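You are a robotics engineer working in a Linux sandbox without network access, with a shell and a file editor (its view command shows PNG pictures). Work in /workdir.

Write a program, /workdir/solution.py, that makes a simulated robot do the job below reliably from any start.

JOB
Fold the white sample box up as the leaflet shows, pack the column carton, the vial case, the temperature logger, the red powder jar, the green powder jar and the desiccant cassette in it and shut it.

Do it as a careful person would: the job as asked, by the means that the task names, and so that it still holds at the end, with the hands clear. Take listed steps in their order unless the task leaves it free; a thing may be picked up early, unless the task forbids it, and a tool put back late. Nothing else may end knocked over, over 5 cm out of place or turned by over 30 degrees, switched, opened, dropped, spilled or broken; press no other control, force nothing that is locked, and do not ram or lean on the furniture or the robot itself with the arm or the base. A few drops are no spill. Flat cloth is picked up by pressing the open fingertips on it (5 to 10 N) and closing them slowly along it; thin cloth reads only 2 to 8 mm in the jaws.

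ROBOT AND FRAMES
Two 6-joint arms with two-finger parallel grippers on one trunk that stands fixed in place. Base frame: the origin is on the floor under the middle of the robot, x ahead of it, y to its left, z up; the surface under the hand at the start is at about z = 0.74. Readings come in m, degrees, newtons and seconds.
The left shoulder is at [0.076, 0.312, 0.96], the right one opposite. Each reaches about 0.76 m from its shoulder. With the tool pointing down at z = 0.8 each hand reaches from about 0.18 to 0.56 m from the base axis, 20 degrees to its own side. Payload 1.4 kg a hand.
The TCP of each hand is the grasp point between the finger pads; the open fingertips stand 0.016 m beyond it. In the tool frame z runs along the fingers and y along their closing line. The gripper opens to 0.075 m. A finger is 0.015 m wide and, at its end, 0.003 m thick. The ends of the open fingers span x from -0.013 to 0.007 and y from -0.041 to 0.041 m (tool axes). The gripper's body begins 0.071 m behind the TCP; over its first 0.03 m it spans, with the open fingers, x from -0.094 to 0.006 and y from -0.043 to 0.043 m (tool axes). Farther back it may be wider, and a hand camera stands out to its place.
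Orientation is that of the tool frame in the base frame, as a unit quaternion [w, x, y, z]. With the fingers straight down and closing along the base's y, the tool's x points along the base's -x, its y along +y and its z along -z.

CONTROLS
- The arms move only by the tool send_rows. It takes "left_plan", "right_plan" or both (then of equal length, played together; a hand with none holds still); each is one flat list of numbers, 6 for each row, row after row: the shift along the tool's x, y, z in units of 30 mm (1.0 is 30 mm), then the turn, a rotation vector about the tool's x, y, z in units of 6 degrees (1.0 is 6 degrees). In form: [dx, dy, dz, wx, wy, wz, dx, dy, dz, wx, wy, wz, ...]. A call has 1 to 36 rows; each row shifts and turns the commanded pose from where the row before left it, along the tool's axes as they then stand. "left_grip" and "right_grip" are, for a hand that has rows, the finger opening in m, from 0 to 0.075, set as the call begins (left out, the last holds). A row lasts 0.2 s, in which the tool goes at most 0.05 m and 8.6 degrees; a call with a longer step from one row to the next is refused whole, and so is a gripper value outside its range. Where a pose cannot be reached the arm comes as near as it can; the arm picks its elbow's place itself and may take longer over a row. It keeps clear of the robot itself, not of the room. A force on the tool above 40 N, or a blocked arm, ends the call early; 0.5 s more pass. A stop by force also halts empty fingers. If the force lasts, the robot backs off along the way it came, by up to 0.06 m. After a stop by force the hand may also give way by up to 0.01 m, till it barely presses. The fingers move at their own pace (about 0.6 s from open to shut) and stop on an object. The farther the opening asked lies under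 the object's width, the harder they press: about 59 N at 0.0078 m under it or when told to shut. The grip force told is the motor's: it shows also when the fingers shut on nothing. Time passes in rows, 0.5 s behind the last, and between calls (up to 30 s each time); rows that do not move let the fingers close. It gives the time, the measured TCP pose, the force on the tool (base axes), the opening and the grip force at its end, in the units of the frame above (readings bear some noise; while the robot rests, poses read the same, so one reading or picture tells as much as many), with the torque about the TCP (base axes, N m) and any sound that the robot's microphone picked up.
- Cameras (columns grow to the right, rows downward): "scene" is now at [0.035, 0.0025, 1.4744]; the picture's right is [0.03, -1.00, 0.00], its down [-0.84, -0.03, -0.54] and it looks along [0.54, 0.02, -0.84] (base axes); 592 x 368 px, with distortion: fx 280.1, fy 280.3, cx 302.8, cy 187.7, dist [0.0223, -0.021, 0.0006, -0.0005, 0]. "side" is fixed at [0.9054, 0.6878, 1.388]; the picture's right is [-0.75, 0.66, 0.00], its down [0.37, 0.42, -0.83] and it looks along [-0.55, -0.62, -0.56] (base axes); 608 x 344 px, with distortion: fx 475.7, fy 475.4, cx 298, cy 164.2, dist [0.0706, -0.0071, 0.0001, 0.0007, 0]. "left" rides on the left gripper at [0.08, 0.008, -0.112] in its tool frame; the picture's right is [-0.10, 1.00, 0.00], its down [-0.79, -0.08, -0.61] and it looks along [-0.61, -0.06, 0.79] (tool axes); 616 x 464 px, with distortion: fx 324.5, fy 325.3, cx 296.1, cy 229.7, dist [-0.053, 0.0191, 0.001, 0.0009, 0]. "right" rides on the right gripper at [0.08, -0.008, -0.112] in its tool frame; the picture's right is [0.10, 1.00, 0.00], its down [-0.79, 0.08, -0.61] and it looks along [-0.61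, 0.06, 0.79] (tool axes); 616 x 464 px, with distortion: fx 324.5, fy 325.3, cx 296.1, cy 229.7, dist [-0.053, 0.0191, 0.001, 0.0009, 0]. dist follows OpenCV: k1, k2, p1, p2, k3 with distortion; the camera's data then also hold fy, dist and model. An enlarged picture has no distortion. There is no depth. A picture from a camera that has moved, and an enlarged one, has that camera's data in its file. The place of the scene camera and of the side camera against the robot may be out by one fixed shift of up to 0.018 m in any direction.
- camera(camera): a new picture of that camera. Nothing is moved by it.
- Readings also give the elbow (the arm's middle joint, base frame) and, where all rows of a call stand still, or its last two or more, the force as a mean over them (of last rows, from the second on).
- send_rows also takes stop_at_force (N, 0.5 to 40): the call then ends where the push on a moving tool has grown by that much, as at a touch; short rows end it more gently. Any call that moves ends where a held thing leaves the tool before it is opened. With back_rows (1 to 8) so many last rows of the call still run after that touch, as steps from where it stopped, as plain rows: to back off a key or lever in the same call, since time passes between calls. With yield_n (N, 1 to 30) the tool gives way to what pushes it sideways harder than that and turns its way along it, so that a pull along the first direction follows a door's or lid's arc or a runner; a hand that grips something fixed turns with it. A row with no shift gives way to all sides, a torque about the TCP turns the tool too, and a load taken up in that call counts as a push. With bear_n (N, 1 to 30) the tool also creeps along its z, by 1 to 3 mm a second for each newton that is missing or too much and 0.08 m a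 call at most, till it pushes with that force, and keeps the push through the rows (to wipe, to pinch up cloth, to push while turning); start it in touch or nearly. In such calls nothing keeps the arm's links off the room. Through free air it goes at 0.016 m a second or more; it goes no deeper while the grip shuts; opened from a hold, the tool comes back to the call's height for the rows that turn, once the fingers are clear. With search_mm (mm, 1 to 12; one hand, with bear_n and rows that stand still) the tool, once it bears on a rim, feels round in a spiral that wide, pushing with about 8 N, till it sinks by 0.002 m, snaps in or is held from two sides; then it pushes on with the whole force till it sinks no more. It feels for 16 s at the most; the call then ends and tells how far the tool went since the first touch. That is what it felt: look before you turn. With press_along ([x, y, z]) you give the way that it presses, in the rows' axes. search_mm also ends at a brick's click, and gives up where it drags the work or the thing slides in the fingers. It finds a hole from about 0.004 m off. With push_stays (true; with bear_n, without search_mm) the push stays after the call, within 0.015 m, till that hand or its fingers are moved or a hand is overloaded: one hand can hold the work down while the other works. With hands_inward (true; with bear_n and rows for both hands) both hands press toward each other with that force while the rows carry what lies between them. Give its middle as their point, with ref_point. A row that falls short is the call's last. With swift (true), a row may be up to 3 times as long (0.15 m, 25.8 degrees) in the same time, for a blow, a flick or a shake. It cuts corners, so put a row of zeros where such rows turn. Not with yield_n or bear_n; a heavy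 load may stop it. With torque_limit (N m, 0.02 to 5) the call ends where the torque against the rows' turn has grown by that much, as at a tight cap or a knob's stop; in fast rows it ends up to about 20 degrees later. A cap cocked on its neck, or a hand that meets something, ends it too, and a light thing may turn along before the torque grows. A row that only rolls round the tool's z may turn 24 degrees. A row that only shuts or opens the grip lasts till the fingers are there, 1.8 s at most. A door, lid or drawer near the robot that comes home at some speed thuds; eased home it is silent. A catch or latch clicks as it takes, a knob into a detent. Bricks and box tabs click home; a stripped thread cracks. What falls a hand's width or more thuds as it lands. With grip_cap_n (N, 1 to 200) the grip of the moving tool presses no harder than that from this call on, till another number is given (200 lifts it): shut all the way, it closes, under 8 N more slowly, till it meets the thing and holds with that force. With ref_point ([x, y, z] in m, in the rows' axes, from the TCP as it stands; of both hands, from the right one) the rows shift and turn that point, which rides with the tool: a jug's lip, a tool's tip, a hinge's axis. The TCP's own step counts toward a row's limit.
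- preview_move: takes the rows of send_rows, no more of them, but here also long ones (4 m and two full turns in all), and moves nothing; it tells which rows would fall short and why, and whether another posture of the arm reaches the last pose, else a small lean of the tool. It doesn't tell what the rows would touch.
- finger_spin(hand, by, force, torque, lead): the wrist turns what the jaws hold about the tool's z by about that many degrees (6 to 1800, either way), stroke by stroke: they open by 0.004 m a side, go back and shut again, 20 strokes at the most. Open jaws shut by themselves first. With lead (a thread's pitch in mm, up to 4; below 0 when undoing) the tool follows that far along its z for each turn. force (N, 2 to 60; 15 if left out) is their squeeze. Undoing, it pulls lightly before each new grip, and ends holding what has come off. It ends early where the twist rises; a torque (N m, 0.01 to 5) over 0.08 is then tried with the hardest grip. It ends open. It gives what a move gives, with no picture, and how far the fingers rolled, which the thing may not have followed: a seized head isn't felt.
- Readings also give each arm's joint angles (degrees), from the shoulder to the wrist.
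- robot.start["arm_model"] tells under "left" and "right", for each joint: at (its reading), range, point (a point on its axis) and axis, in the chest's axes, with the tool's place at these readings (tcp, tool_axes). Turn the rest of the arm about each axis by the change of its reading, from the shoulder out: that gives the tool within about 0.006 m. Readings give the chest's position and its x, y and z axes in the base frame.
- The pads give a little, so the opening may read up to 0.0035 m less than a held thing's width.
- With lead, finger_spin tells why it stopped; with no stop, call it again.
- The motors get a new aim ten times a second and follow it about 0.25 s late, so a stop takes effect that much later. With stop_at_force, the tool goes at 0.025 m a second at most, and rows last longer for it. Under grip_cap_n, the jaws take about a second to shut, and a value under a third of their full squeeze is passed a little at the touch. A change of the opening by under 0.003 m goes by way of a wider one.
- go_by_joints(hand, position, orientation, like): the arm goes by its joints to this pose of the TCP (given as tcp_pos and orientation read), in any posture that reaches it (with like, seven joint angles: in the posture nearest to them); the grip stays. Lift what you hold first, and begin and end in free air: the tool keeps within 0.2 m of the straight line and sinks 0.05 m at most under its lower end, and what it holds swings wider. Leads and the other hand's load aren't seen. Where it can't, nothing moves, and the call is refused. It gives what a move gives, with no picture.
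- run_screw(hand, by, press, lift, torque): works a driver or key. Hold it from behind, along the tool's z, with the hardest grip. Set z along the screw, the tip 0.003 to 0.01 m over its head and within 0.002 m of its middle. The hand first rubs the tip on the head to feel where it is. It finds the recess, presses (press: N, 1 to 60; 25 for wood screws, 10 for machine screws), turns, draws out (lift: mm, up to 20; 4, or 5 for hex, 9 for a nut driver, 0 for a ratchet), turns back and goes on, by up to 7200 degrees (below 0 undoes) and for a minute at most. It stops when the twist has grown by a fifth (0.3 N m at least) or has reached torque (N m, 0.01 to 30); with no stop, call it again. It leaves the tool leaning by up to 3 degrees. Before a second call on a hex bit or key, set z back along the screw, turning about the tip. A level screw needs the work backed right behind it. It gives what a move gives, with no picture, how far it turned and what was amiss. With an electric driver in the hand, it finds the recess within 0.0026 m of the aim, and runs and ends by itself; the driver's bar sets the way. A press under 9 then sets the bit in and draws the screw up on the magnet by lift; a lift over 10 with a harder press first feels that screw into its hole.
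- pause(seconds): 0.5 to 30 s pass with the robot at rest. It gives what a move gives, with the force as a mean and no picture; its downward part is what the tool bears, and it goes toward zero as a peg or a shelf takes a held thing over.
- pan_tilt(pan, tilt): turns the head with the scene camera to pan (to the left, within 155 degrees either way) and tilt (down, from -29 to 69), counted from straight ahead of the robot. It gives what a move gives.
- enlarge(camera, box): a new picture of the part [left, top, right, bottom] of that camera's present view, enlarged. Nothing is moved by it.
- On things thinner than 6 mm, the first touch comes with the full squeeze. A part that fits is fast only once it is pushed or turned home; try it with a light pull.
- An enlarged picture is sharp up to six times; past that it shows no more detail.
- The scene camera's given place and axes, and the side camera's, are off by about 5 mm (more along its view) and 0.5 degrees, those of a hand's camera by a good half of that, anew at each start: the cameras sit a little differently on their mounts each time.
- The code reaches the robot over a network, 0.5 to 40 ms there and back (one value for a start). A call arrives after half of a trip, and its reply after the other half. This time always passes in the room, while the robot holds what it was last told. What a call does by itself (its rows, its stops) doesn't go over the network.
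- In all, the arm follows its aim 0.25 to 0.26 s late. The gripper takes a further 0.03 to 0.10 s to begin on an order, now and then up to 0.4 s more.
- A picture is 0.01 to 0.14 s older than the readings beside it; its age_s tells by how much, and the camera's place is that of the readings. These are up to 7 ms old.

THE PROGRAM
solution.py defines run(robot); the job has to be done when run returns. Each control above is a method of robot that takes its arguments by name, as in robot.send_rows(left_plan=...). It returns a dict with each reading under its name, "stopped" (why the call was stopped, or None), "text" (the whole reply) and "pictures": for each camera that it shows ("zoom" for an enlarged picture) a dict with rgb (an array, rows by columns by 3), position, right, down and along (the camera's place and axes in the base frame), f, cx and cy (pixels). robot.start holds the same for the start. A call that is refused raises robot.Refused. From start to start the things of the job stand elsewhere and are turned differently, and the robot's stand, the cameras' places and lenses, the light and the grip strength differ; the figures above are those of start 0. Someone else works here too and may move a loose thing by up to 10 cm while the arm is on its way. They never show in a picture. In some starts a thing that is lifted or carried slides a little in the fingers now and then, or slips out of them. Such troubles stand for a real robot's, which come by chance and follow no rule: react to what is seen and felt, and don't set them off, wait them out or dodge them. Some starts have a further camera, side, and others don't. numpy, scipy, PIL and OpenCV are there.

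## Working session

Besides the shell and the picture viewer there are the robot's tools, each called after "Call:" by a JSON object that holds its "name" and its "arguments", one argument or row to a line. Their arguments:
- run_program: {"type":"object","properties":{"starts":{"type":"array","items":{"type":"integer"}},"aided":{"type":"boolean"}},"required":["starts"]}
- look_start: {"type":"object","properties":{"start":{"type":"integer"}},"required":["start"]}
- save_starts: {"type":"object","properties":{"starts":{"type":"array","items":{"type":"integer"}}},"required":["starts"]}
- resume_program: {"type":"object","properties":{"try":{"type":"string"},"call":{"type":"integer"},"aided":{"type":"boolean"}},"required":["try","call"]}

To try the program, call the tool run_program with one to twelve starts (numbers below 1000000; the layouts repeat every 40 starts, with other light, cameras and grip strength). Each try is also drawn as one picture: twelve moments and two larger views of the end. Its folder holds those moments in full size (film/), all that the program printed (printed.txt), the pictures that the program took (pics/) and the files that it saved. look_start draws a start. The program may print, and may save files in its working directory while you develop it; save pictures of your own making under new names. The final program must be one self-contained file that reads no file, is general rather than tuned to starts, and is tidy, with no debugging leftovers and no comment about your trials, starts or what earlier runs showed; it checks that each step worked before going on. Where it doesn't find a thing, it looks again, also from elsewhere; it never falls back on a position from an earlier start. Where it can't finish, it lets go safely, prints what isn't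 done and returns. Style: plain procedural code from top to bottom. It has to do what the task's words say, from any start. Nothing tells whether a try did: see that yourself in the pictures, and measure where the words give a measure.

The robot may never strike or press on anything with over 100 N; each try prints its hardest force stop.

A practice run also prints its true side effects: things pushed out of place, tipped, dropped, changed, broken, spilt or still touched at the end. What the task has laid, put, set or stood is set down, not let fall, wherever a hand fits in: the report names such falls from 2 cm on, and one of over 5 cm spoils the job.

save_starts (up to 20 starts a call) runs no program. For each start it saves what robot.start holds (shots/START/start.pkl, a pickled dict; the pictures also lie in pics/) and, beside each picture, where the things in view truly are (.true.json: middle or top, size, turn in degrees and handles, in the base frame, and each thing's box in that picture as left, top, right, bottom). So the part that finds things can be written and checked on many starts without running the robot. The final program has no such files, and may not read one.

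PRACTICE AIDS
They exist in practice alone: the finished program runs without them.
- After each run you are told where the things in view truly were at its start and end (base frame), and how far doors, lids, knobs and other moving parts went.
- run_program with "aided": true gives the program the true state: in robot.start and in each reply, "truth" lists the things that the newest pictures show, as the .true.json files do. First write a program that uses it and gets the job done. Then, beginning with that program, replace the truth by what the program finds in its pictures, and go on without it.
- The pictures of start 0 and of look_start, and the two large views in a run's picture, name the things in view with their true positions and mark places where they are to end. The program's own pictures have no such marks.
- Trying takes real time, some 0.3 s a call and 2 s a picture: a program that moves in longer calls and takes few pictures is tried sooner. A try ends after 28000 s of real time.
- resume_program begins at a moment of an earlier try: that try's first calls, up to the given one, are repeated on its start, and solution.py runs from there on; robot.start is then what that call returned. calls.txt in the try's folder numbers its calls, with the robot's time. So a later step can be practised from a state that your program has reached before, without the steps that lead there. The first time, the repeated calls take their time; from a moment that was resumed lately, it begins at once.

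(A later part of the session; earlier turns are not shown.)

Call:
{"name": "run_program", "arguments": {
  "starts": [20,21,22,23,24,25,26,27,28,29,30,31],
  "aided": false
}}

```text
start 20: the program ran to its end; ended at 989 s after 483 calls; force stops 0; side effects: none; picture: runs/090_start20/film.png
truly, at the start (base frame, m): white sample box middle [0.524, -0.209, 0.741], turned 161.0 degrees; column carton middle [0.499, 0.072, 0.754], turned -171.0 degrees; white sample box inside top [0.524, -0.211, 0.743], turned 161.0 degrees; vial case middle [0.534, 0.146, 0.754], turned 180.0 degrees; temperature logger middle [0.441, 0.137, 0.752], turned -94.0 degrees; red powder jar middle [0.535, 0.218, 0.754], turned -174.0 degrees; green powder jar middle [0.436, 0.209, 0.754], turned -174.0 degrees; desiccant cassette middle [0.48, 0.271, 0.753], turned -179.0 degrees; steel sample tray middle [0.49, 0.172, 0.746], turned -174.0 degrees; white sample box right side middle [0.406, -0.168, 0.741], turned to 0.0 degrees (shut 90.0, open 0.0); white sample box right front ear middle [0.443, -0.062, 0.741], turned to -0.0 degrees (shut 90.0, open 0.0); white sample box right back ear middle [0.37, -0.272, 0.741], turned to 0.0 degrees (shut 90.0, open 0.0); white sample box front wall middle [0.561, -0.104, 0.741], turned to -0.0 degrees (shut 90.0, open 0.0); white sample box right lid wing middle [0.343, -0.378, 0.741], turned to 0.0 degrees (shut 90.0, open 0.0); white sample box back wall middle [0.488, -0.314, 0.741], turned to -0.0 degrees (shut 90.0, open 0.0); white sample box wall top middle [0.57, -0.078, 0.741], turned to -0.0 degrees (shut 90.0, open 0.0)
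truly, at the end (base frame, m): white sample box middle [0.419, -0.144, 0.742], turned 173.0 degrees; column carton middle [0.499, 0.072, 0.754], turned -171.0 degrees; white sample box inside top [0.419, -0.146, 0.743], turned 173.0 degrees; vial case middle [0.534, 0.146, 0.754], turned 180.0 degrees; temperature logger middle [0.441, 0.137, 0.752], turned -94.0 degrees; red powder jar middle [0.535, 0.218, 0.754], turned -174.0 degrees; green powder jar middle [0.436, 0.209, 0.754], turned -174.0 degrees; desiccant cassette middle [0.48, 0.271, 0.753], turned -179.0 degrees; white sample box lid middle [0.395, -0.359, 0.741], turned to 0.0 degrees (shut 90.0, open 0.0); white sample box right lid wing middle [0.28, -0.349, 0.741], turned to -0.0 degrees (shut 90.0, open 0.0); white sample box lid flap middle [0.383, -0.459, 0.742], turned to 0.2 degrees (shut 90.0, open 0.0); white sample box right back ear middle [0.334, -0.221, 0.767], turned to 84.5 degrees (shut 90.0, open 0.0); white sample box back wall middle [0.407, -0.254, 0.742], turned to -0.0 degrees (shut 90.0, open 0.0); white sample box left back ear middle [0.486, -0.238, 0.767], turned to 84.7 degrees (shut 90.0, open 0.0); white sample box left lid wing middle [0.509, -0.375, 0.742], turned to 0.1 degrees (shut 90.0, open 0.0); white sample box right side middle [0.317, -0.132, 0.766], turned to 86.1 degrees (shut 90.0, open 0.0)
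truly, parts that move: white sample box right side turns from 90 (shut) to 0 (open) degrees: 0 at the start, -0.1 to 146.5 on the way, 86.1 at the end; white sample box right front ear turns from 90 (shut) to 0 (open) degrees: -0 at the start, -27.9 to 147.6 on the way, 85.9 at the end; white sample box right back ear turns from 90 (shut) to 0 (open) degrees: 0 at the start, -27.9 to 147.6 on the way, 84.5 at the end; white sample box front wall turns from 90 (shut) to 0 (open) degrees: -0 at the start, -0.2 to 94.8 on the way, 53.4 at the end; white sample box right lid wing turns from 90 (shut) to 0 (open) degrees: 0 at the start, 0 to 0 on the way, -0 at the end; white sample box back wall turns from 90 (shut) to 0 (open) degrees: -0 at the start, -2.2 to 0.5 on the way, -0 at the end; white sample box wall top turns from 90 (shut) to 0 (open) degrees: -0 at the start, -0 to 66.8 on the way, 37 at the end; white sample box lid turns from 90 (shut) to 0 (open) degrees: -0 at the start, -0.2 to 0.2 on the way, 0 at the end

start 21: the program ran to its end; ended at 1362 s after 645 calls; force stops 1, the hardest at 40 N; side effects: none; picture: runs/090_start21/film.png
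truly, at the start (base frame, m): white sample box middle [0.348, -0.229, 0.741], turned 177.0 degrees; column carton middle [0.423, 0.103, 0.754], turned -94.0 degrees; white sample box inside top [0.348, -0.23, 0.743], turned 177.0 degrees; vial case middle [0.358, 0.153, 0.754], turned -103.0 degrees; temperature logger middle [0.347, 0.059, 0.752], turned -17.0 degrees; red powder jar middle [0.288, 0.169, 0.754], turned -97.0 degrees; green powder jar middle [0.276, 0.07, 0.754], turned -97.0 degrees; desiccant cassette middle [0.224, 0.126, 0.753], turned -102.0 degrees; steel sample tray middle [0.324, 0.115, 0.746], turned -97.0 degrees; white sample box front wall middle [0.354, -0.118, 0.741], turned to -0.0 degrees (shut 90.0, open 0.0); white sample box right front ear middle [0.229, -0.109, 0.741], turned to -0.0 degrees (shut 90.0, open 0.0); white sample box wall top middle [0.356, -0.091, 0.741], turned to -0.0 degrees (shut 90.0, open 0.0); white sample box inner wall middle [0.357, -0.064, 0.741], turned to -0.0 degrees (shut 90.0, open 0.0); white sample box right side middle [0.222, -0.221, 0.741], turned to 0.0 degrees (shut 90.0, open 0.0); white sample box left front ear middle [0.48, -0.124, 0.741], turned to -0.0 degrees (shut 90.0, open 0.0); white sample box left side middle [0.473, -0.236, 0.741], turned to 0.0 degrees (shut 90.0, open 0.0)
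truly, at the end (base frame, m): white sample box middle [0.396, -0.138, 0.741], turned 171.0 degrees; column carton middle [0.458, -0.18, 0.775], turned -100.0 degrees; white sample box inside top [0.396, -0.14, 0.743], turned 171.0 degrees; vial case middle [0.358, 0.153, 0.754], turned -103.0 degrees; temperature logger middle [0.347, 0.059, 0.752], turned -17.0 degrees; red powder jar middle [0.288, 0.169, 0.754], turned -97.0 degrees; green powder jar middle [0.276, 0.07, 0.754], turned -97.0 degrees; desiccant cassette middle [0.224, 0.126, 0.753], turned -102.0 degrees; white sample box lid flap middle [0.36, -0.379, 0.893], turned to 66.7 degrees (shut 90.0, open 0.0); white sample box right lid wing middle [0.275, -0.301, 0.837], turned to 93.9 degrees (shut 90.0, open 0.0); white sample box lid middle [0.368, -0.325, 0.821], turned to 9.6 degrees (shut 90.0, open 0.0); white sample box left lid wing middle [0.465, -0.33, 0.837], turned to 90.7 degrees (shut 90.0, open 0.0); folded teal scrub top middle [0.369, 0.586, 0.769], turned -89.0 degrees; folded teal scrub top middle [0.386, 0.591, 0.749], turned -91.0 degrees; white sample box right back ear middle [0.309, -0.212, 0.766], turned to 83.8 degrees (shut 90.0, open 0.0); white sample box back wall middle [0.38, -0.244, 0.754], turned to 31.7 degrees (shut 90.0, open 0.0)
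truly, parts that move: white sample box front wall turns from 90 (shut) to 0 (open) degrees: -0 at the start, -0.3 to 93.7 on the way, 89.4 at the end; white sample box right front ear turns from 90 (shut) to 0 (open) degrees: -0 at the start, -46 to 146 on the way, 89.6 at the end; white sample box wall top turns from 90 (shut) to 0 (open) degrees: -0 at the start, -0 to 93.8 on the way, 91 at the end; white sample box inner wall turns from 90 (shut) to 0 (open) degrees: -0 at the start, -0.5 to 137.1 on the way, 88.2 at the end; white sample box right side turns from 90 (shut) to 0 (open) degrees: 0 at the start, 0 to 151.1 on the way, 89.2 at the end; white sample box left front ear turns from 90 (shut) to 0 (open) degrees: -0 at the start, -21.8 to 137.6 on the way, 89.6 at the end; white sample box left side turns from 90 (shut) to 0 (open) degrees: 0 at the start, 0 to 143.9 on the way, 89.8 at the end; white sample box lid turns from 90 (shut) to 0 (open) degrees: 0 at the start, -0.4 to 28.6 on the way, 9.6 at the end
DONE

start 22: the program ran to its end; ended at 1256 s after 612 calls; force stops 0; side effects: none; picture: runs/090_start22/film.png
truly, at the start (base frame, m): white sample box middle [0.425, -0.201, 0.741], turned 173.0 degrees; column carton middle [0.523, 0.112, 0.754], turned -87.0 degrees; white sample box inside top [0.425, -0.203, 0.743], turned 173.0 degrees; vial case middle [0.453, 0.154, 0.754], turned -96.0 degrees; temperature logger middle [0.453, 0.06, 0.752], turned -10.0 degrees; red powder jar middle [0.381, 0.163, 0.754], turned -90.0 degrees; green powder jar middle [0.381, 0.063, 0.754], turned -90.0 degrees; desiccant cassette middle [0.323, 0.113, 0.753], turned -95.0 degrees; white sample box right side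 middle [0.3, -0.187, 0.741], turned to 0.0 degrees (shut 90.0, open 0.0); white sample box right front ear middle [0.313, -0.075, 0.741], turned to -0.0 degrees (shut 90.0, open 0.0); white sample box front wall middle [0.438, -0.091, 0.741], turned to -0.0 degrees (shut 90.0, open 0.0); white sample box wall top middle [0.441, -0.064, 0.741], turned to -0.0 degrees (shut 90.0, open 0.0); white sample box right back ear middle [0.287, -0.296, 0.741], turned to 0.0 degrees (shut 90.0, open 0.0); white sample box back wall middle [0.412, -0.311, 0.741], turned to -0.0 degrees (shut 90.0, open 0.0); white sample box inner wall middle [0.444, -0.038, 0.741], turned to -0.0 degrees (shut 90.0, open 0.0); steel sample tray middle [0.423, 0.112, 0.746], turned -90.0 degrees
truly, at the end (base frame, m): white sample box middle [0.39, -0.15, 0.741], turned 172.0 degrees; column carton middle [0.457, -0.166, 0.753], turned -98.0 degrees; white sample box inside top [0.39, -0.151, 0.743], turned 172.0 degrees; vial case middle [0.402, -0.19, 0.753], turned -98.0 degrees; temperature logger middle [0.422, -0.116, 0.751], turned -101.0 degrees; red powder jar middle [0.342, -0.195, 0.753], turned -99.0 degrees; green powder jar middle [0.331, -0.146, 0.753], turned -95.0 degrees; desiccant cassette middle [0.377, -0.114, 0.752], turned -99.0 degrees; white sample box right back ear middle [0.304, -0.222, 0.766], turned to 89.6 degrees (shut 90.0, open 0.0); white sample box back wall middle [0.378, -0.236, 0.766], turned to 87.5 degrees (shut 90.0, open 0.0); white sample box left back ear middle [0.452, -0.243, 0.766], turned to 89.6 degrees (shut 90.0, open 0.0); folded teal scrub top middle [0.469, 0.586, 0.769], turned -89.0 degrees; white sample box lid middle [0.389, -0.157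, 0.786], turned to 94.8 degrees (shut 90.0, open 0.0); white sample box right lid wing middle [0.294, -0.141, 0.767], turned to 93.0 degrees (shut 90.0, open 0.0); folded teal scrub top middle [0.486, 0.591, 0.749], turned -91.0 degrees; white sample box right side middle [0.289, -0.135, 0.766], turned to 89.6 degrees (shut 90.0, open 0.0)
truly, parts that move: white sample box right side turns from 90 (shut) to 0 (open) degrees: 0 at the start, 0 to 145 on the way, 89.6 at the end; white sample box right front ear turns from 90 (shut) to 0 (open) degrees: -0 at the start, -24.5 to 145.6 on the way, 89.6 at the end; white sample box front wall turns from 90 (shut) to 0 (open) degrees: -0 at the start, -0.2 to 92.6 on the way, 89.4 at the end; white sample box wall top turns from 90 (shut) to 0 (open) degrees: -0 at the start, -0.1 to 87.3 on the way, 85.5 at the end; white sample box right back ear turns from 90 (shut) to 0 (open) degrees: 0 at the start, -24.5 to 147.2 on the way, 89.6 at the end; white sample box back wall turns from 90 (shut) to 0 (open) degrees: -0 at the start, -1.6 to 90.5 on the way, 87.5 at the end; white sample box inner wall turns from 90 (shut) to 0 (open) degrees: -0 at the start, -0.2 to 129.4 on the way, 93.6 at the end; white sample box right lid wing turns from 90 (shut) to 0 (open) degrees: 0 at the start, 0 to 159.5 on the way, 93 at the end
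DONE

start 23: the program ran to its end; ended at 1373 s after 663 calls; force stops 1, the hardest at 40 N; side effects: none; picture: runs/090_start23/film.png
truly, at the start (base frame, m): white sample box middle [0.498, -0.092, 0.741], turned 175.0 degrees; column carton middle [0.585, 0.245, 0.754], turned -87.0 degrees; white sample box inside top [0.498, -0.094, 0.743], turned 175.0 degrees; vial case middle [0.514, 0.287, 0.754], turned -96.0 degrees; temperature logger middle [0.515, 0.193, 0.752], turned -10.0 degrees; red powder jar middle [0.442, 0.294, 0.754], turned -90.0 degrees; green powder jar middle [0.443, 0.194, 0.754], turned -90.0 degrees; desiccant cassette middle [0.385, 0.244, 0.753], turned -95.0 degrees; white sample box right side middle [0.373, -0.081, 0.741], turned to 0.0 degrees (shut 90.0, open 0.0); white sample box right front ear middle [0.383, 0.031, 0.741], turned to -0.0 degrees (shut 90.0, open 0.0); steel sample tray middle [0.485, 0.245, 0.746], turned -90.0 degrees; white sample box right back ear middle [0.363, -0.191, 0.741], turned to 0.0 degrees (shut 90.0, open 0.0); white sample box inner wall middle [0.512, 0.072, 0.741], turned to -0.0 degrees (shut 90.0, open 0.0); white sample box front wall middle [0.508, 0.018, 0.741], turned to -0.0 degrees (shut 90.0, open 0.0); white sample box wall top middle [0.51, 0.045, 0.741], turned to -0.0 degrees (shut 90.0, open 0.0); white sample box right lid wing middle [0.364, -0.301, 0.741], turned to 0.0 degrees (shut 90.0, open 0.0)
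truly, at the end (base frame, m): white sample box middle [0.378, -0.087, 0.741], turned 178.0 degrees; column carton middle [0.442, -0.097, 0.753], turned -89.0 degrees; white sample box inside top [0.378, -0.088, 0.743], turned 178.0 degrees; vial case middle [0.39, -0.129, 0.753], turned -91.0 degrees; temperature logger middle [0.404, -0.057, 0.751], turned -97.0 degrees; red powder jar middle [0.333, -0.138, 0.753], turned -93.0 degrees; green powder jar middle [0.318, -0.09, 0.753], turned -93.0 degrees; desiccant cassette middle [0.36, -0.055, 0.752], turned -92.0 degrees; white sample box right back ear middle [0.301, -0.168, 0.766], turned to 89.6 degrees (shut 90.0, open 0.0); white sample box back wall middle [0.375, -0.174, 0.766], turned to 87.5 degrees (shut 90.0, open 0.0); white sample box left back ear middle [0.45, -0.173, 0.766], turned to 89.6 degrees (shut 90.0, open 0.0); steel sample tray middle [0.484, 0.244, 0.746], turned -90.0 degrees; white sample box lid middle [0.378, -0.094, 0.786], turned to 94.8 degrees (shut 90.0, open 0.0)
truly, parts that move: white sample box right side turns from 90 (shut) to 0 (open) degrees: 0 at the start, 0 to 145.1 on the way, 89.7 at the end; white sample box right front ear turns from 90 (shut) to 0 (open) degrees: -0 at the start, -24.8 to 147.7 on the way, 89.6 at the end; white sample box right back ear turns from 90 (shut) to 0 (open) degrees: 0 at the start, -24.8 to 147.8 on the way, 89.6 at the end; white sample box inner wall turns from 90 (shut) to 0 (open) degrees: -0 at the start, -0.4 to 124 on the way, 95 at the end; white sample box front wall turns from 90 (shut) to 0 (open) degrees: -0 at the start, -0.2 to 93.1 on the way, 89.4 at the end; white sample box wall top turns from 90 (shut) to 0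 (open) degrees: -0 at the start, -0 to 84.9 on the way, 84.1 at the end; white sample box right lid wing turns from 90 (shut) to 0 (open) degrees: 0 at the start, 0 to 158.6 on the way, 92 at the end; white sample box lid flap turns from 90 (shut) to 0 (open) degrees: 0 at the start, 0 to 116.3 on the way, 84.9 at the end
DONE

start 24: the program ran to its end; ended at 1352 s after 670 calls; force stops 2, the hardest at 40 N; side effects: none; picture: runs/090_start24/film.png
truly, at the start (base frame, m): white sample box middle [0.44, -0.236, 0.741], turned -176.0 degrees; column carton middle [0.52, 0.099, 0.754], turned -92.0 degrees; white sample box inside top [0.44, -0.237, 0.743], turned -176.0 degrees; vial case middle [0.454, 0.147, 0.754], turned -101.0 degrees; temperature logger middle [0.446, 0.053, 0.752], turned -15.0 degrees; red powder jar middle [0.383, 0.161, 0.754], turned -95.0 degrees; green powder jar middle [0.374, 0.062, 0.754], turned -95.0 degrees; desiccant cassette middle [0.321, 0.117, 0.753], turned -100.0 degrees; steel sample tray middle [0.421, 0.108, 0.746], turned -95.0 degrees; white sample box right front ear middle [0.307, -0.133, 0.741], turned to -0.0 degrees (shut 90.0, open 0.0); white sample box wall top middle [0.43, -0.098, 0.741], turned to -0.0 degrees (shut 90.0, open 0.0); white sample box front wall middle [0.432, -0.125, 0.741], turned to -0.0 degrees (shut 90.0, open 0.0); white sample box inner wall middle [0.428, -0.071, 0.741], turned to -0.0 degrees (shut 90.0, open 0.0); white sample box right side middle [0.315, -0.245, 0.741], turned to 0.0 degrees (shut 90.0, open 0.0); white sample box right back ear middle [0.323, -0.355, 0.741], turned to 0.0 degrees (shut 90.0, open 0.0); white sample box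 left front ear middle [0.557, -0.114, 0.741], turned to -0.0 degrees (shut 90.0, open 0.0)
truly, at the end (base frame, m): white sample box middle [0.394, -0.149, 0.741], turned 176.0 degrees; column carton middle [0.464, -0.16, 0.753], turned -94.0 degrees; white sample box inside top [0.394, -0.151, 0.743], turned 176.0 degrees; vial case middle [0.41, -0.193, 0.753], turned -94.0 degrees; temperature logger middle [0.422, -0.119, 0.751], turned -98.0 degrees; red powder jar middle [0.351, -0.199, 0.753], turned -100.0 degrees; green powder jar middle [0.338, -0.152, 0.753], turned -101.0 degrees; desiccant cassette middle [0.378, -0.11, 0.752], turned -94.0 degrees; white sample box right back ear middle [0.314, -0.228, 0.766], turned to 89.6 degrees (shut 90.0, open 0.0); white sample box back wall middle [0.388, -0.237, 0.766], turned to 87.6 degrees (shut 90.0, open 0.0); white sample box left back ear middle [0.463, -0.237, 0.766], turned to 89.6 degrees (shut 90.0, open 0.0); white sample box lid middle [0.393, -0.156, 0.786], turned to 94.7 degrees (shut 90.0, open 0.0); folded teal scrub top middle [0.469, 0.586, 0.769], turned -89.0 degrees; white sample box right lid wing middle [0.298, -0.148, 0.768], turned to 92.8 degrees (shut 90.0, open 0.0); white sample box right side middle [0.292, -0.143, 0.766], turned to 89.6 degrees (shut 90.0, open 0.0); folded teal scrub top middle [0.486, 0.591, 0.749], turned -91.0 degrees
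truly, parts that move: white sample box right front ear turns from 90 (shut) to 0 (open) degrees: -0 at the start, -30.4 to 145.8 on the way, 89.6 at the end; white sample box wall top turns from 90 (shut) to 0 (open) degrees: -0 at the start, -0.1 to 86.9 on the way, 86.2 at the end; white sample box front wall turns from 90 (shut) to 0 (open) degrees: -0 at the start, -0.2 to 91.3 on the way, 89.4 at the end; white sample box inner wall turns from 90 (shut) to 0 (open) degrees: -0 at the start, -0.2 to 124.4 on the way, 92.9 at the end; white sample box right side turns from 90 (shut) to 0 (open) degrees: 0 at the start, 0 to 147.4 on the way, 89.6 at the end; white sample box right back ear turns from 90 (shut) to 0 (open) degrees: 0 at the start, -30.3 to 147.6 on the way, 89.6 at the end; white sample box left front ear turns from 90 (shut) to 0 (open) degrees: -0 at the start, -11 to 147.3 on the way, 89.6 at the end; white sample box right lid wing turns from 90 (shut) to 0 (open) degrees: 0 at the start, 0 to 159.1 on the way, 92.8 at the end
DONE

start 25: the program ran to its end; ended at 1395 s after 665 calls; force stops 0; side effects: none; picture: runs/090_start25/film.png
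truly, at the start (base frame, m): white sample box middle [0.493, -0.126, 0.741], turned 168.0 degrees; column carton middle [0.571, 0.191, 0.754], turned -90.0 degrees; white sample box inside top [0.492, -0.128, 0.743], turned 168.0 degrees; vial case middle [0.504, 0.237, 0.754], turned -99.0 degrees; temperature logger middle [0.499, 0.143, 0.752], turned -13.0 degrees; red powder jar middle [0.433, 0.249, 0.754], turned -93.0 degrees; green powder jar middle [0.427, 0.149, 0.754], turned -93.0 degrees; desiccant cassette middle [0.372, 0.202, 0.753], turned -98.0 degrees; steel sample tray middle [0.472, 0.196, 0.746], turned -93.0 degrees; white sample box right side middle [0.37, -0.1, 0.741], turned to 0.0 degrees (shut 90.0, open 0.0); white sample box right front ear middle [0.394, 0.01, 0.741], turned to -0.0 degrees (shut 90.0, open 0.0); white sample box right back ear middle [0.347, -0.208, 0.741], turned to 0.0 degrees (shut 90.0, open 0.0); white sample box inner wall middle [0.527, 0.035, 0.741], turned to -0.0 degrees (shut 90.0, open 0.0); white sample box wall top middle [0.522, 0.009, 0.741], turned to -0.0 degrees (shut 90.0, open 0.0); white sample box front wall middle [0.516, -0.018, 0.741], turned to -0.0 degrees (shut 90.0, open 0.0); white sample box back wall middle [0.469, -0.235, 0.741], turned to -0.0 degrees (shut 90.0, open 0.0)
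truly, at the end (base frame, m): white sample box middle [0.399, -0.127, 0.741], turned -178.0 degrees; column carton middle [0.468, -0.132, 0.753], turned -88.0 degrees; white sample box inside top [0.399, -0.129, 0.743], turned -178.0 degrees; vial case middle [0.417, -0.17, 0.753], turned -86.0 degrees; temperature logger middle [0.419, -0.091, 0.751], turned -87.0 degrees; red powder jar middle [0.36, -0.189, 0.753], turned -94.0 degrees; green powder jar middle [0.342, -0.136, 0.753], turned -94.0 degrees; desiccant cassette middle [0.376, -0.094, 0.752], turned -88.0 degrees; white sample box right back ear middle [0.328, -0.213, 0.766], turned to 89.4 degrees (shut 90.0, open 0.0); white sample box back wall middle [0.402, -0.215, 0.766], turned to 87.5 degrees (shut 90.0, open 0.0); white sample box lid middle [0.399, -0.134, 0.787], turned to 94.5 degrees (shut 90.0, open 0.0); white sample box left back ear middle [0.477, -0.207, 0.766], turned to 89.4 degrees (shut 90.0, open 0.0); white sample box right lid wing middle [0.303, -0.135, 0.768], turned to 92.9 degrees (shut 90.0, open 0.0); white sample box right side middle [0.297, -0.131, 0.766], turned to 89.6 degrees (shut 90.0, open 0.0); steel sample tray middle [0.472, 0.196, 0.746], turned -93.0 degrees
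truly, parts that move: white sample box right side turns from 90 (shut) to 0 (open) degrees: 0 at the start, 0 to 146.2 on the way, 89.6 at the end; white sample box right front ear turns from 90 (shut) to 0 (open) degrees: -0 at the start, -27.9 to 146.4 on the way, 89.6 at the end; white sample box right back ear turns from 90 (shut) to 0 (open) degrees: 0 at the start, -27.9 to 147.7 on the way, 89.4 at the end; white sample box inner wall turns from 90 (shut) to 0 (open) degrees: -0 at the start, -0.1 to 123.8 on the way, 91.3 at the end; white sample box wall top turns from 90 (shut) to 0 (open) degrees: -0 at the start, -0.1 to 89.9 on the way, 87.8 at the end; white sample box front wall turns from 90 (shut) to 0 (open) degrees: -0 at the start, -0.2 to 91 on the way, 89.4 at the end; white sample box back wall turns from 90 (shut) to 0 (open) degrees: -0 at the start, -1.6 to 90.5 on the way, 87.5 at the end; white sample box right lid wing turns from 90 (shut) to 0 (open) degrees: 0 at the start, 0 to 159.4 on the way, 92.9 at the end
DONE

start 26: the program ran to its end; ended at 498 s after 230 calls; force stops 1, the hardest at 40 N; side effects: none; picture: runs/090_start26/film.png
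truly, at the start (base frame, m): white sample box middle [0.474, -0.273, 0.741], turned -157.0 degrees; column carton middle [0.601, 0.095, 0.754], turned -88.0 degrees; white sample box inside top [0.475, -0.274, 0.743], turned -157.0 degrees; vial case middle [0.531, 0.137, 0.754], turned -97.0 degrees; temperature logger middle [0.53, 0.043, 0.752], turned -11.0 degrees; red powder jar middle [0.459, 0.146, 0.754], turned -91.0 degrees; green powder jar middle [0.458, 0.046, 0.754], turned -91.0 degrees; desiccant cassette middle [0.401, 0.097, 0.753], turned -96.0 degrees; white sample box right front ear middle [0.314, -0.22, 0.741], turned to -0.0 degrees (shut 90.0, open 0.0); white sample box inner wall middle [0.408, -0.121, 0.741], turned to -0.0 degrees (shut 90.0, open 0.0); white sample box wall top middle [0.419, -0.146, 0.741], turned to -0.0 degrees (shut 90.0, open 0.0); white sample box front wall middle [0.43, -0.171, 0.741], turned to -0.0 degrees (shut 90.0, open 0.0); white sample box right side middle [0.359, -0.323, 0.741], turned to 0.0 degrees (shut 90.0, open 0.0); folded teal scrub top middle [0.519, 0.586, 0.769], turned -89.0 degrees; white sample box left front ear middle [0.544, -0.119, 0.741], turned to -0.0 degrees (shut 90.0, open 0.0); folded teal scrub top middle [0.536, 0.591, 0.749], turned -91.0 degrees
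truly, at the end (base frame, m): white sample box middle [0.43, -0.285, 0.742], turned 179.0 degrees; column carton middle [0.601, 0.095, 0.754], turned -88.0 degrees; white sample box inside top [0.429, -0.286, 0.743], turned 179.0 degrees; vial case middle [0.531, 0.137, 0.754], turned -97.0 degrees; temperature logger middle [0.53, 0.043, 0.752], turned -11.0 degrees; red powder jar middle [0.459, 0.146, 0.754], turned -91.0 degrees; green powder jar middle [0.458, 0.046, 0.754], turned -91.0 degrees; desiccant cassette middle [0.401, 0.097, 0.753], turned -96.0 degrees; white sample box right back ear middle [0.352, -0.369, 0.768], turned to 86.1 degrees (shut 90.0, open 0.0); white sample box right side middle [0.326, -0.284, 0.766], turned to 84.4 degrees (shut 90.0, open 0.0); white sample box right lid wing middle [0.312, -0.503, 0.742], turned to 0.0 degrees (shut 90.0, open 0.0); white sample box back wall middle [0.428, -0.396, 0.741], turned to 0.0 degrees (shut 90.0, open 0.0); white sample box left back ear middle [0.505, -0.371, 0.767], turned to 86.2 degrees (shut 90.0, open 0.0); white sample box lid middle [0.427, -0.501, 0.741], turned to 0.0 degrees (shut 90.0, open 0.0); white sample box right front ear middle [0.356, -0.198, 0.768], turned to 85.3 degrees (shut 90.0, open 0.0); white sample box left side middle [0.532, -0.286, 0.766], turned to 86.5 degrees (shut 90.0, open 0.0)
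truly, parts that move: white sample box right front ear turns from 90 (shut) to 0 (open) degrees: -0 at the start, -21.4 to 146.9 on the way, 85.3 at the end; white sample box inner wall turns from 90 (shut) to 0 (open) degrees: -0 at the start, -0.2 to 23.7 on the way, 7.3 at the end; white sample box wall top turns from 90 (shut) to 0 (open) degrees: -0 at the start, -0.1 to 15.6 on the way, 2.8 at the end; white sample box front wall turns from 90 (shut) to 0 (open) degrees: -0 at the start, -0.3 to 0.5 on the way, -0.1 at the end; white sample box right side turns from 90 (shut) to 0 (open) degrees: 0 at the start, 0 to 143.9 on the way, 84.4 at the end; white sample box left front ear turns from 90 (shut) to 0 (open) degrees: -0 at the start, -27.6 to 147.7 on the way, 83.7 at the end; white sample box right back ear turns from 90 (shut) to 0 (open) degrees: 0 at the start, -21.4 to 148 on the way, 86.1 at the end; white sample box right lid wing turns from 90 (shut) to 0 (open) degrees: 0 at the start, 0 to 0.1 on the way, 0 at the end

start 27: the program ran to its end; ended at 1319 s after 649 calls; force stops 0; side effects: none; picture: runs/090_start27/film.png
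truly, at the start (base frame, m): white sample box middle [0.406, -0.106, 0.741], turned 177.0 degrees; column carton middle [0.349, 0.198, 0.754], turned -177.0 degrees; white sample box inside top [0.406, -0.108, 0.743], turned 177.0 degrees; vial case middle [0.391, 0.268, 0.754], turned 174.0 degrees; temperature logger middle [0.297, 0.268, 0.752], turned -100.0 degrees; red powder jar middle [0.399, 0.34, 0.754], turned -180.0 degrees; green powder jar middle [0.299, 0.34, 0.754], turned -180.0 degrees; desiccant cassette middle [0.349, 0.398, 0.753], turned 175.0 degrees; steel sample tray middle [0.349, 0.298, 0.746], turned -180.0 degrees; white sample box right front ear middle [0.286, 0.012, 0.741], turned to -0.0 degrees (shut 90.0, open 0.0); white sample box right side middle [0.28, -0.1, 0.741], turned to 0.0 degrees (shut 90.0, open 0.0); white sample box front wall middle [0.411, 0.005, 0.741], turned to -0.0 degrees (shut 90.0, open 0.0); white sample box wall top middle [0.412, 0.032, 0.741], turned to -0.0 degrees (shut 90.0, open 0.0); white sample box inner wall middle [0.413, 0.059, 0.741], turned to -0.0 degrees (shut 90.0, open 0.0); white sample box right back ear middle [0.276, -0.21, 0.741], turned to 0.0 degrees (shut 90.0, open 0.0); white sample box back wall middle [0.401, -0.217, 0.741], turned to -0.0 degrees (shut 90.0, open 0.0)
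truly, at the end (base frame, m): white sample box middle [0.391, -0.102, 0.741], turned 178.0 degrees; column carton middle [0.458, -0.109, 0.753], turned 89.0 degrees; white sample box inside top [0.391, -0.104, 0.743], turned 178.0 degrees; vial case middle [0.407, -0.141, 0.753], turned 88.0 degrees; temperature logger middle [0.421, -0.077, 0.751], turned -98.0 degrees; red powder jar middle [0.345, -0.152, 0.753], turned 178.0 degrees; green powder jar middle [0.331, -0.104, 0.753], turned 178.0 degrees; desiccant cassette middle [0.374, -0.067, 0.752], turned 88.0 degrees; steel sample tray middle [0.349, 0.298, 0.746], turned -180.0 degrees; white sample box right back ear middle [0.314, -0.183, 0.766], turned to 89.5 degrees (shut 90.0, open 0.0); white sample box back wall middle [0.389, -0.19, 0.766], turned to 87.5 degrees (shut 90.0, open 0.0); white sample box left back ear middle [0.463, -0.187, 0.766], turned to 89.5 degrees (shut 90.0, open 0.0); white sample box lid middle [0.391, -0.109, 0.786], turned to 94.8 degrees (shut 90.0, open 0.0); folded teal scrub top middle [0.419, 0.686, 0.769], turned -89.0 degrees; white sample box right lid wing middle [0.295, -0.104, 0.768], turned to 93.4 degrees (shut 90.0, open 0.0); white spill cloth middle [0.589, 0.408, 0.758], its own corners [[0.662, 0.427, 0.743], [0.544, 0.367, 0.743], [0.465, 0.473, 0.743], [0.705, 0.471, 0.743]], 45% lying open
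truly, parts that move: white sample box right front ear turns from 90 (shut) to 0 (open) degrees: -0 at the start, -23.8 to 147.5 on the way, 89.6 at the end; white sample box right side turns from 90 (shut) to 0 (open) degrees: 0 at the start, 0 to 144.7 on the way, 89.6 at the end; white sample box front wall turns from 90 (shut) to 0 (open) degrees: -0 at the start, -0.2 to 92.8 on the way, 89.4 at the end; white sample box wall top turns from 90 (shut) to 0 (open) degrees: -0 at the start, -0.1 to 90 on the way, 87.9 at the end; white sample box inner wall turns from 90 (shut) to 0 (open) degrees: -0 at the start, -0.2 to 122.6 on the way, 91.3 at the end; white sample box right back ear turns from 90 (shut) to 0 (open) degrees: 0 at the start, -23.8 to 147.3 on the way, 89.5 at the end; white sample box back wall turns from 90 (shut) to 0 (open) degrees: -0 at the start, -2 to 90.5 on the way, 87.5 at the end; white sample box lid flap turns from 90 (shut) to 0 (open) degrees: 0 at the start, 0 to 115.6 on the way, 84.9 at the end
DONE

start 28: the program ran to its end; ended at 1487 s after 739 calls; force stops 2, the hardest at 40 N; side effects: none; picture: runs/090_start28/film.png
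truly, at the start (base frame, m): white sample box middle [0.37, -0.151, 0.741], turned 153.0 degrees; column carton middle [0.362, 0.231, 0.754], turned -177.0 degrees; white sample box inside top [0.369, -0.152, 0.743], turned 153.0 degrees; vial case middle [0.403, 0.301, 0.754], turned 174.0 degrees; temperature logger middle [0.309, 0.3, 0.752], turned -100.0 degrees; red powder jar middle [0.411, 0.373, 0.754], turned -180.0 degrees; green powder jar middle [0.311, 0.372, 0.754], turned -180.0 degrees; desiccant cassette middle [0.361, 0.431, 0.753], turned 175.0 degrees; white sample box right front ear middle [0.31, 0.007, 0.741], turned to -0.0 degrees (shut 90.0, open 0.0); white sample box right side middle [0.258, -0.093, 0.741], turned to 0.0 degrees (shut 90.0, open 0.0); white sample box front wall middle [0.421, -0.052, 0.741], turned to -0.0 degrees (shut 90.0, open 0.0); white sample box wall top middle [0.433, -0.028, 0.741], turned to -0.0 degrees (shut 90.0, open 0.0); white sample box inner wall middle [0.446, -0.004, 0.741], turned to -0.0 degrees (shut 90.0, open 0.0); steel sample tray middle [0.361, 0.331, 0.746], turned -180.0 degrees; white sample box right back ear middle [0.208, -0.191, 0.741], turned to 0.0 degrees (shut 90.0, open 0.0); white sample box back wall middle [0.319, -0.249, 0.741], turned to -0.0 degrees (shut 90.0, open 0.0)
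truly, at the end (base frame, m): white sample box middle [0.342, -0.144, 0.741], turned 172.0 degrees; column carton middle [0.411, -0.16, 0.753], turned 82.0 degrees; white sample box inside top [0.342, -0.146, 0.743], turned 172.0 degrees; vial case middle [0.352, -0.183, 0.753], turned 83.0 degrees; temperature logger middle [0.372, -0.122, 0.751], turned -103.0 degrees; red powder jar middle [0.292, -0.189, 0.753], turned 171.0 degrees; green powder jar middle [0.283, -0.141, 0.753], turned 144.0 degrees; desiccant cassette middle [0.331, -0.111, 0.752], turned 82.0 degrees; white sample box lid flap middle [0.301, -0.436, 0.812], turned to 66.3 degrees (shut 90.0, open 0.0); white sample box right lid wing middle [0.217, -0.34, 0.792], turned to 92.0 degrees (shut 90.0, open 0.0); white sample box lid middle [0.312, -0.355, 0.773], turned to -1.2 degrees (shut 90.0, open 0.0); white sample box left lid wing middle [0.409, -0.367, 0.792], turned to 89.2 degrees (shut 90.0, open 0.0); steel sample tray middle [0.361, 0.331, 0.746], turned -180.0 degrees; white sample box back wall middle [0.327, -0.253, 0.748], turned to 14.9 degrees (shut 90.0, open 0.0); white sample box right back ear middle [0.256, -0.218, 0.766], turned to 85.6 degrees (shut 90.0, open 0.0); white sample box left back ear middle [0.404, -0.239, 0.766], turned to 85.6 degrees (shut 90.0, open 0.0)
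truly, parts that move: white sample box right front ear turns from 90 (shut) to 0 (open) degrees: -0 at the start, -31.5 to 146.4 on the way, 89.6 at the end; white sample box right side turns from 90 (shut) to 0 (open) degrees: 0 at the start, 0 to 147.6 on the way, 89 at the end; white sample box front wall turns from 90 (shut) to 0 (open) degrees: -0 at the start, -0.3 to 92.1 on the way, 89.4 at the end; white sample box wall top turns from 90 (shut) to 0 (open) degrees: -0 at the start, -0 to 89.1 on the way, 87.2 at the end; white sample box inner wall turns from 90 (shut) to 0 (open) degrees: -0 at the start, -0.3 to 126.8 on the way, 92 at the end; white sample box right back ear turns from 90 (shut) to 0 (open) degrees: 0 at the start, -31.5 to 147.7 on the way, 85.6 at the end; white sample box back wall turns from 90 (shut) to 0 (open) degrees: -0 at the start, -1.7 to 15.3 on the way, 14.9 at the end; white sample box left lid wing turns from 90 (shut) to 0 (open) degrees: 0 at the start, -0.2 to 154.4 on the way, 89.2 at the end
DONE

start 29: the program ran to its end; ended at 1316 s after 658 calls; force stops 0; side effects: none; picture: runs/090_start29/film.png
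truly, at the start (base frame, m): white sample box middle [0.348, -0.185, 0.741], turned -179.0 degrees; column carton middle [0.426, 0.143, 0.754], turned -91.0 degrees; white sample box inside top [0.348, -0.186, 0.743], turned -179.0 degrees; vial case middle [0.358, 0.19, 0.754], turned -100.0 degrees; temperature logger middle [0.352, 0.096, 0.752], turned -14.0 degrees; red powder jar middle [0.287, 0.202, 0.754], turned -94.0 degrees; green powder jar middle [0.281, 0.102, 0.754], turned -94.0 degrees; desiccant cassette middle [0.226, 0.156, 0.753], turned -99.0 degrees; steel sample tray middle [0.326, 0.15, 0.746], turned -94.0 degrees; white sample box right front ear middle [0.22, -0.075, 0.741], turned to -0.0 degrees (shut 90.0, open 0.0); white sample box wall top middle [0.345, -0.046, 0.741], turned to -0.0 degrees (shut 90.0, open 0.0); white sample box front wall middle [0.345, -0.074, 0.741], turned to -0.0 degrees (shut 90.0, open 0.0); white sample box inner wall middle [0.344, -0.02, 0.741], turned to -0.0 degrees (shut 90.0, open 0.0); white sample box right side middle [0.223, -0.188, 0.741], turned to 0.0 degrees (shut 90.0, open 0.0); white sample box left front ear middle [0.471, -0.069, 0.741], turned to -0.0 degrees (shut 90.0, open 0.0); white sample box left side middle [0.474, -0.181, 0.741], turned to 0.0 degrees (shut 90.0, open 0.0)
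truly, at the end (base frame, m): white sample box middle [0.388, -0.152, 0.741], turned 171.0 degrees; column carton middle [0.458, -0.168, 0.753], turned -99.0 degrees; white sample box inside top [0.387, -0.153, 0.743], turned 171.0 degrees; vial case middle [0.399, -0.201, 0.753], turned -98.0 degrees; temperature logger middle [0.42, -0.122, 0.751], turned -102.0 degrees; red powder jar middle [0.34, -0.196, 0.753], turned -105.0 degrees; green powder jar middle [0.33, -0.148, 0.753], turned -104.0 degrees; desiccant cassette middle [0.375, -0.119, 0.752], turned -99.0 degrees; white sample box back wall middle [0.374, -0.238, 0.766], turned to 87.6 degrees (shut 90.0, open 0.0); white sample box right back ear middle [0.301, -0.222, 0.766], turned to 89.8 degrees (shut 90.0, open 0.0); white sample box left back ear middle [0.448, -0.246, 0.766], turned to 89.8 degrees (shut 90.0, open 0.0); white sample box lid middle [0.387, -0.159, 0.786], turned to 94.7 degrees (shut 90.0, open 0.0); folded teal scrub top middle [0.368, 0.636, 0.769], turned -89.0 degrees; white sample box right lid wing middle [0.293, -0.141, 0.768], turned to 94.3 degrees (shut 90.0, open 0.0); white spill cloth middle [0.538, 0.358, 0.758], its own corners [[0.612, 0.377, 0.743], [0.494, 0.317, 0.743], [0.415, 0.424, 0.743], [0.655, 0.421, 0.743]], 45% lying open; white sample box right side middle [0.287, -0.136, 0.766], turned to 89.6 degrees (shut 90.0, open 0.0)
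truly, parts that move: white sample box right front ear turns from 90 (shut) to 0 (open) degrees: -0 at the start, -24.2 to 145 on the way, 89.6 at the end; white sample box wall top turns from 90 (shut) to 0 (open) degrees: -0 at the start, -0 to 81.7 on the way, 79.2 at the end; white sample box front wall turns from 90 (shut) to 0 (open) degrees: -0 at the start, -0.3 to 92.2 on the way, 89.5 at the end; white sample box inner wall turns from 90 (shut) to 0 (open) degrees: -0 at the start, -0.3 to 155 on the way, 99.8 at the end; white sample box right side turns from 90 (shut) to 0 (open) degrees: 0 at the start, 0 to 144.9 on the way, 89.6 at the end; white sample box left front ear turns from 90 (shut) to 0 (open) degrees: -0 at the start, -17.3 to 144.8 on the way, 89.6 at the end; white sample box left side turns from 90 (shut) to 0 (open) degrees: 0 at the start, 0 to 141.9 on the way, 88.7 at the end; white sample box lid turns from 90 (shut) to 0 (open) degrees: 0 at the start, -0.7 to 94.7 on the way, 94.7 at the end
DONE

start 30: the program ran to its end; ended at 1261 s after 622 calls; force stops 2, the hardest at 40 N; side effects: none; picture: runs/090_start30/film.png
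truly, at the start (base frame, m): white sample box middle [0.408, -0.273, 0.741], turned 174.0 degrees; column carton middle [0.482, 0.045, 0.754], turned -86.0 degrees; white sample box inside top [0.408, -0.274, 0.743], turned 174.0 degrees; vial case middle [0.411, 0.086, 0.754], turned -95.0 degrees; temperature logger middle [0.413, -0.008, 0.752], turned -9.0 degrees; red powder jar middle [0.339, 0.092, 0.754], turned -89.0 degrees; green powder jar middle [0.341, -0.008, 0.754], turned -89.0 degrees; desiccant cassette middle [0.282, 0.041, 0.753], turned -94.0 degrees; steel sample tray middle [0.382, 0.043, 0.746], turned -89.0 degrees; white sample box right side middle [0.283, -0.261, 0.741], turned to 0.0 degrees (shut 90.0, open 0.0); white sample box right front ear middle [0.294, -0.149, 0.741], turned to -0.0 degrees (shut 90.0, open 0.0); white sample box front wall middle [0.419, -0.162, 0.741], turned to -0.0 degrees (shut 90.0, open 0.0); white sample box wall top middle [0.421, -0.135, 0.741], turned to -0.0 degrees (shut 90.0, open 0.0); white sample box inner wall middle [0.424, -0.108, 0.741], turned to -0.0 degrees (shut 90.0, open 0.0); white sample box right back ear middle [0.272, -0.37, 0.741], turned to 0.0 degrees (shut 90.0, open 0.0); white sample box back wall middle [0.397, -0.383, 0.741], turned to -0.0 degrees (shut 90.0, open 0.0)
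truly, at the end (base frame, m): white sample box middle [0.32, -0.208, 0.741], turned 164.0 degrees; column carton middle [0.386, -0.235, 0.753], turned -102.0 degrees; white sample box inside top [0.32, -0.209, 0.743], turned 164.0 degrees; vial case middle [0.326, -0.255, 0.753], turned -106.0 degrees; temperature logger middle [0.356, -0.18, 0.751], turned -109.0 degrees; red powder jar middle [0.267, -0.246, 0.753], turned -102.0 degrees; green powder jar middle [0.261, -0.196, 0.753], turned -105.0 degrees; desiccant cassette middle [0.311, -0.172, 0.752], turned -106.0 degrees; white sample box back wall middle [0.296, -0.292, 0.766], turned to 87.5 degrees (shut 90.0, open 0.0); white sample box left back ear middle [0.369, -0.308, 0.766], turned to 89.4 degrees (shut 90.0, open 0.0); white sample box lid middle [0.318, -0.215, 0.787], turned to 94.4 degrees (shut 90.0, open 0.0); white sample box right back ear middle [0.226, -0.268, 0.766], turned to 89.4 degrees (shut 90.0, open 0.0); folded teal scrub top middle [0.419, 0.536, 0.769], turned -89.0 degrees; white sample box left lid wing middle [0.412, -0.238, 0.768], turned to 91.1 degrees (shut 90.0, open 0.0); white sample box left side middle [0.418, -0.235, 0.766], turned to 89.6 degrees (shut 90.0, open 0.0); folded teal scrub top middle [0.436, 0.541, 0.749], turned -91.0 degrees
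truly, parts that move: white sample box right side turns from 90 (shut) to 0 (open) degrees: 0 at the start, 0 to 143.9 on the way, 89.1 at the end; white sample box right front ear turns from 90 (shut) to 0 (open) degrees: -0 at the start, -21.6 to 145.1 on the way, 89.6 at the end; white sample box front wall turns from 90 (shut) to 0 (open) degrees: -0 at the start, -0.3 to 92.9 on the way, 89.4 at the end; white sample box wall top turns from 90 (shut) to 0 (open) degrees: -0 at the start, -0.1 to 89.9 on the way, 87.8 at the end; white sample box inner wall turns from 90 (shut) to 0 (open) degrees: -0 at the start, -0.1 to 131.5 on the way, 91.3 at the end; white sample box right back ear turns from 90 (shut) to 0 (open) degrees: 0 at the start, -21.5 to 148 on the way, 89.4 at the end; white sample box back wall turns from 90 (shut) to 0 (open) degrees: -0 at the start, -2.6 to 90.5 on the way, 87.5 at the end; white sample box right lid wing turns from 90 (shut) to 0 (open) degrees: 0 at the start, 0 to 160 on the way, 93.3 at the end
DONE

start 31: the program ran to its end; ended at 1271 s after 636 calls; force stops 0; side effects: none; picture: runs/090_start31/film.png
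truly, at the start (base frame, m): white sample box middle [0.46, -0.283, 0.741], turned 170.0 degrees; column carton middle [0.584, 0.032, 0.754], turned -86.0 degrees; white sample box inside top [0.46, -0.285, 0.743], turned 170.0 degrees; vial case middle [0.513, 0.072, 0.754], turned -95.0 degrees; temperature logger middle [0.515, -0.022, 0.752], turned -9.0 degrees; red powder jar middle [0.441, 0.078, 0.754], turned -89.0 degrees; green powder jar middle [0.443, -0.022, 0.754], turned -89.0 degrees; desiccant cassette middle [0.384, 0.027, 0.753], turned -94.0 degrees; white sample box right front ear middle [0.355, -0.152, 0.741], turned to -0.0 degrees (shut 90.0, open 0.0); folded teal scrub top middle [0.469, 0.536, 0.769], turned -89.0 degrees; white sample box right side middle [0.336, -0.263, 0.741], turned to 0.0 degrees (shut 90.0, open 0.0); folded teal scrub top middle [0.486, 0.541, 0.749], turned -91.0 degrees; white sample box front wall middle [0.479, -0.174, 0.741], turned to -0.0 degrees (shut 90.0, open 0.0); white sample box right back ear middle [0.318, -0.371, 0.741], turned to 0.0 degrees (shut 90.0, open 0.0); white sample box wall top middle [0.483, -0.147, 0.741], turned to -0.0 degrees (shut 90.0, open 0.0); white sample box inner wall middle [0.488, -0.121, 0.741], turned to 0.0 degrees (shut 90.0, open 0.0)
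truly, at the end (base frame, m): white sample box middle [0.318, -0.176, 0.741], turned 171.0 degrees; column carton middle [0.384, -0.195, 0.753], turned -97.0 degrees; white sample box inside top [0.317, -0.177, 0.743], turned 171.0 degrees; vial case middle [0.328, -0.218, 0.753], turned -98.0 degrees; temperature logger middle [0.343, -0.144, 0.751], turned -98.0 degrees; red powder jar middle [0.268, -0.222, 0.753], turned -97.0 degrees; green powder jar middle [0.257, -0.173, 0.753], turned -98.0 degrees; desiccant cassette middle [0.302, -0.136, 0.752], turned -99.0 degrees; white sample box back wall middle [0.304, -0.262, 0.766], turned to 87.5 degrees (shut 90.0, open 0.0); white sample box left back ear middle [0.379, -0.269, 0.766], turned to 89.5 degrees (shut 90.0, open 0.0); white sample box right back ear middle [0.231, -0.247, 0.766], turned to 89.5 degrees (shut 90.0, open 0.0); white sample box lid middle [0.317, -0.183, 0.786], turned to 94.8 degrees (shut 90.0, open 0.0); folded teal scrub top middle [0.469, 0.536, 0.769], turned -89.0 degrees; white sample box left lid wing middle [0.412, -0.195, 0.767], turned to 92.0 degrees (shut 90.0, open 0.0); folded teal scrub top middle [0.486, 0.541, 0.749], turned -91.0 degrees; white sample box left side middle [0.418, -0.191, 0.766], turned to 89.6 degrees (shut 90.0, open 0.0)
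truly, parts that move: white sample box right front ear turns from 90 (shut) to 0 (open) degrees: -0 at the start, -24.8 to 144.9 on the way, 89.6 at the end; white sample box right side turns from 90 (shut) to 0 (open) degrees: 0 at the start, 0 to 145.1 on the way, 89.6 at the end; white sample box front wall turns from 90 (shut) to 0 (open) degrees: -0 at the start, -0.2 to 90.6 on the way, 89.4 at the end; white sample box right back ear turns from 90 (shut) to 0 (open) degrees: 0 at the start, -24.8 to 145.7 on the way, 89.5 at the end; white sample box wall top turns from 90 (shut) to 0 (open) degrees: -0 at the start, -0 to 90.3 on the way, 88.2 at the end; white sample box inner wall turns from 90 (shut) to 0 (open) degrees: 0 at the start, 0 to 123.1 on the way, 91 at the end; white sample box right lid wing turns from 90 (shut) to 0 (open) degrees: 0 at the start, 0 to 159.5 on the way, 92.9 at the end; white sample box back wall turns from 90 (shut) to 0 (open) degrees: -0 at the start, -1.6 to 90.5 on the way, 87.5 at the end
DONE
```

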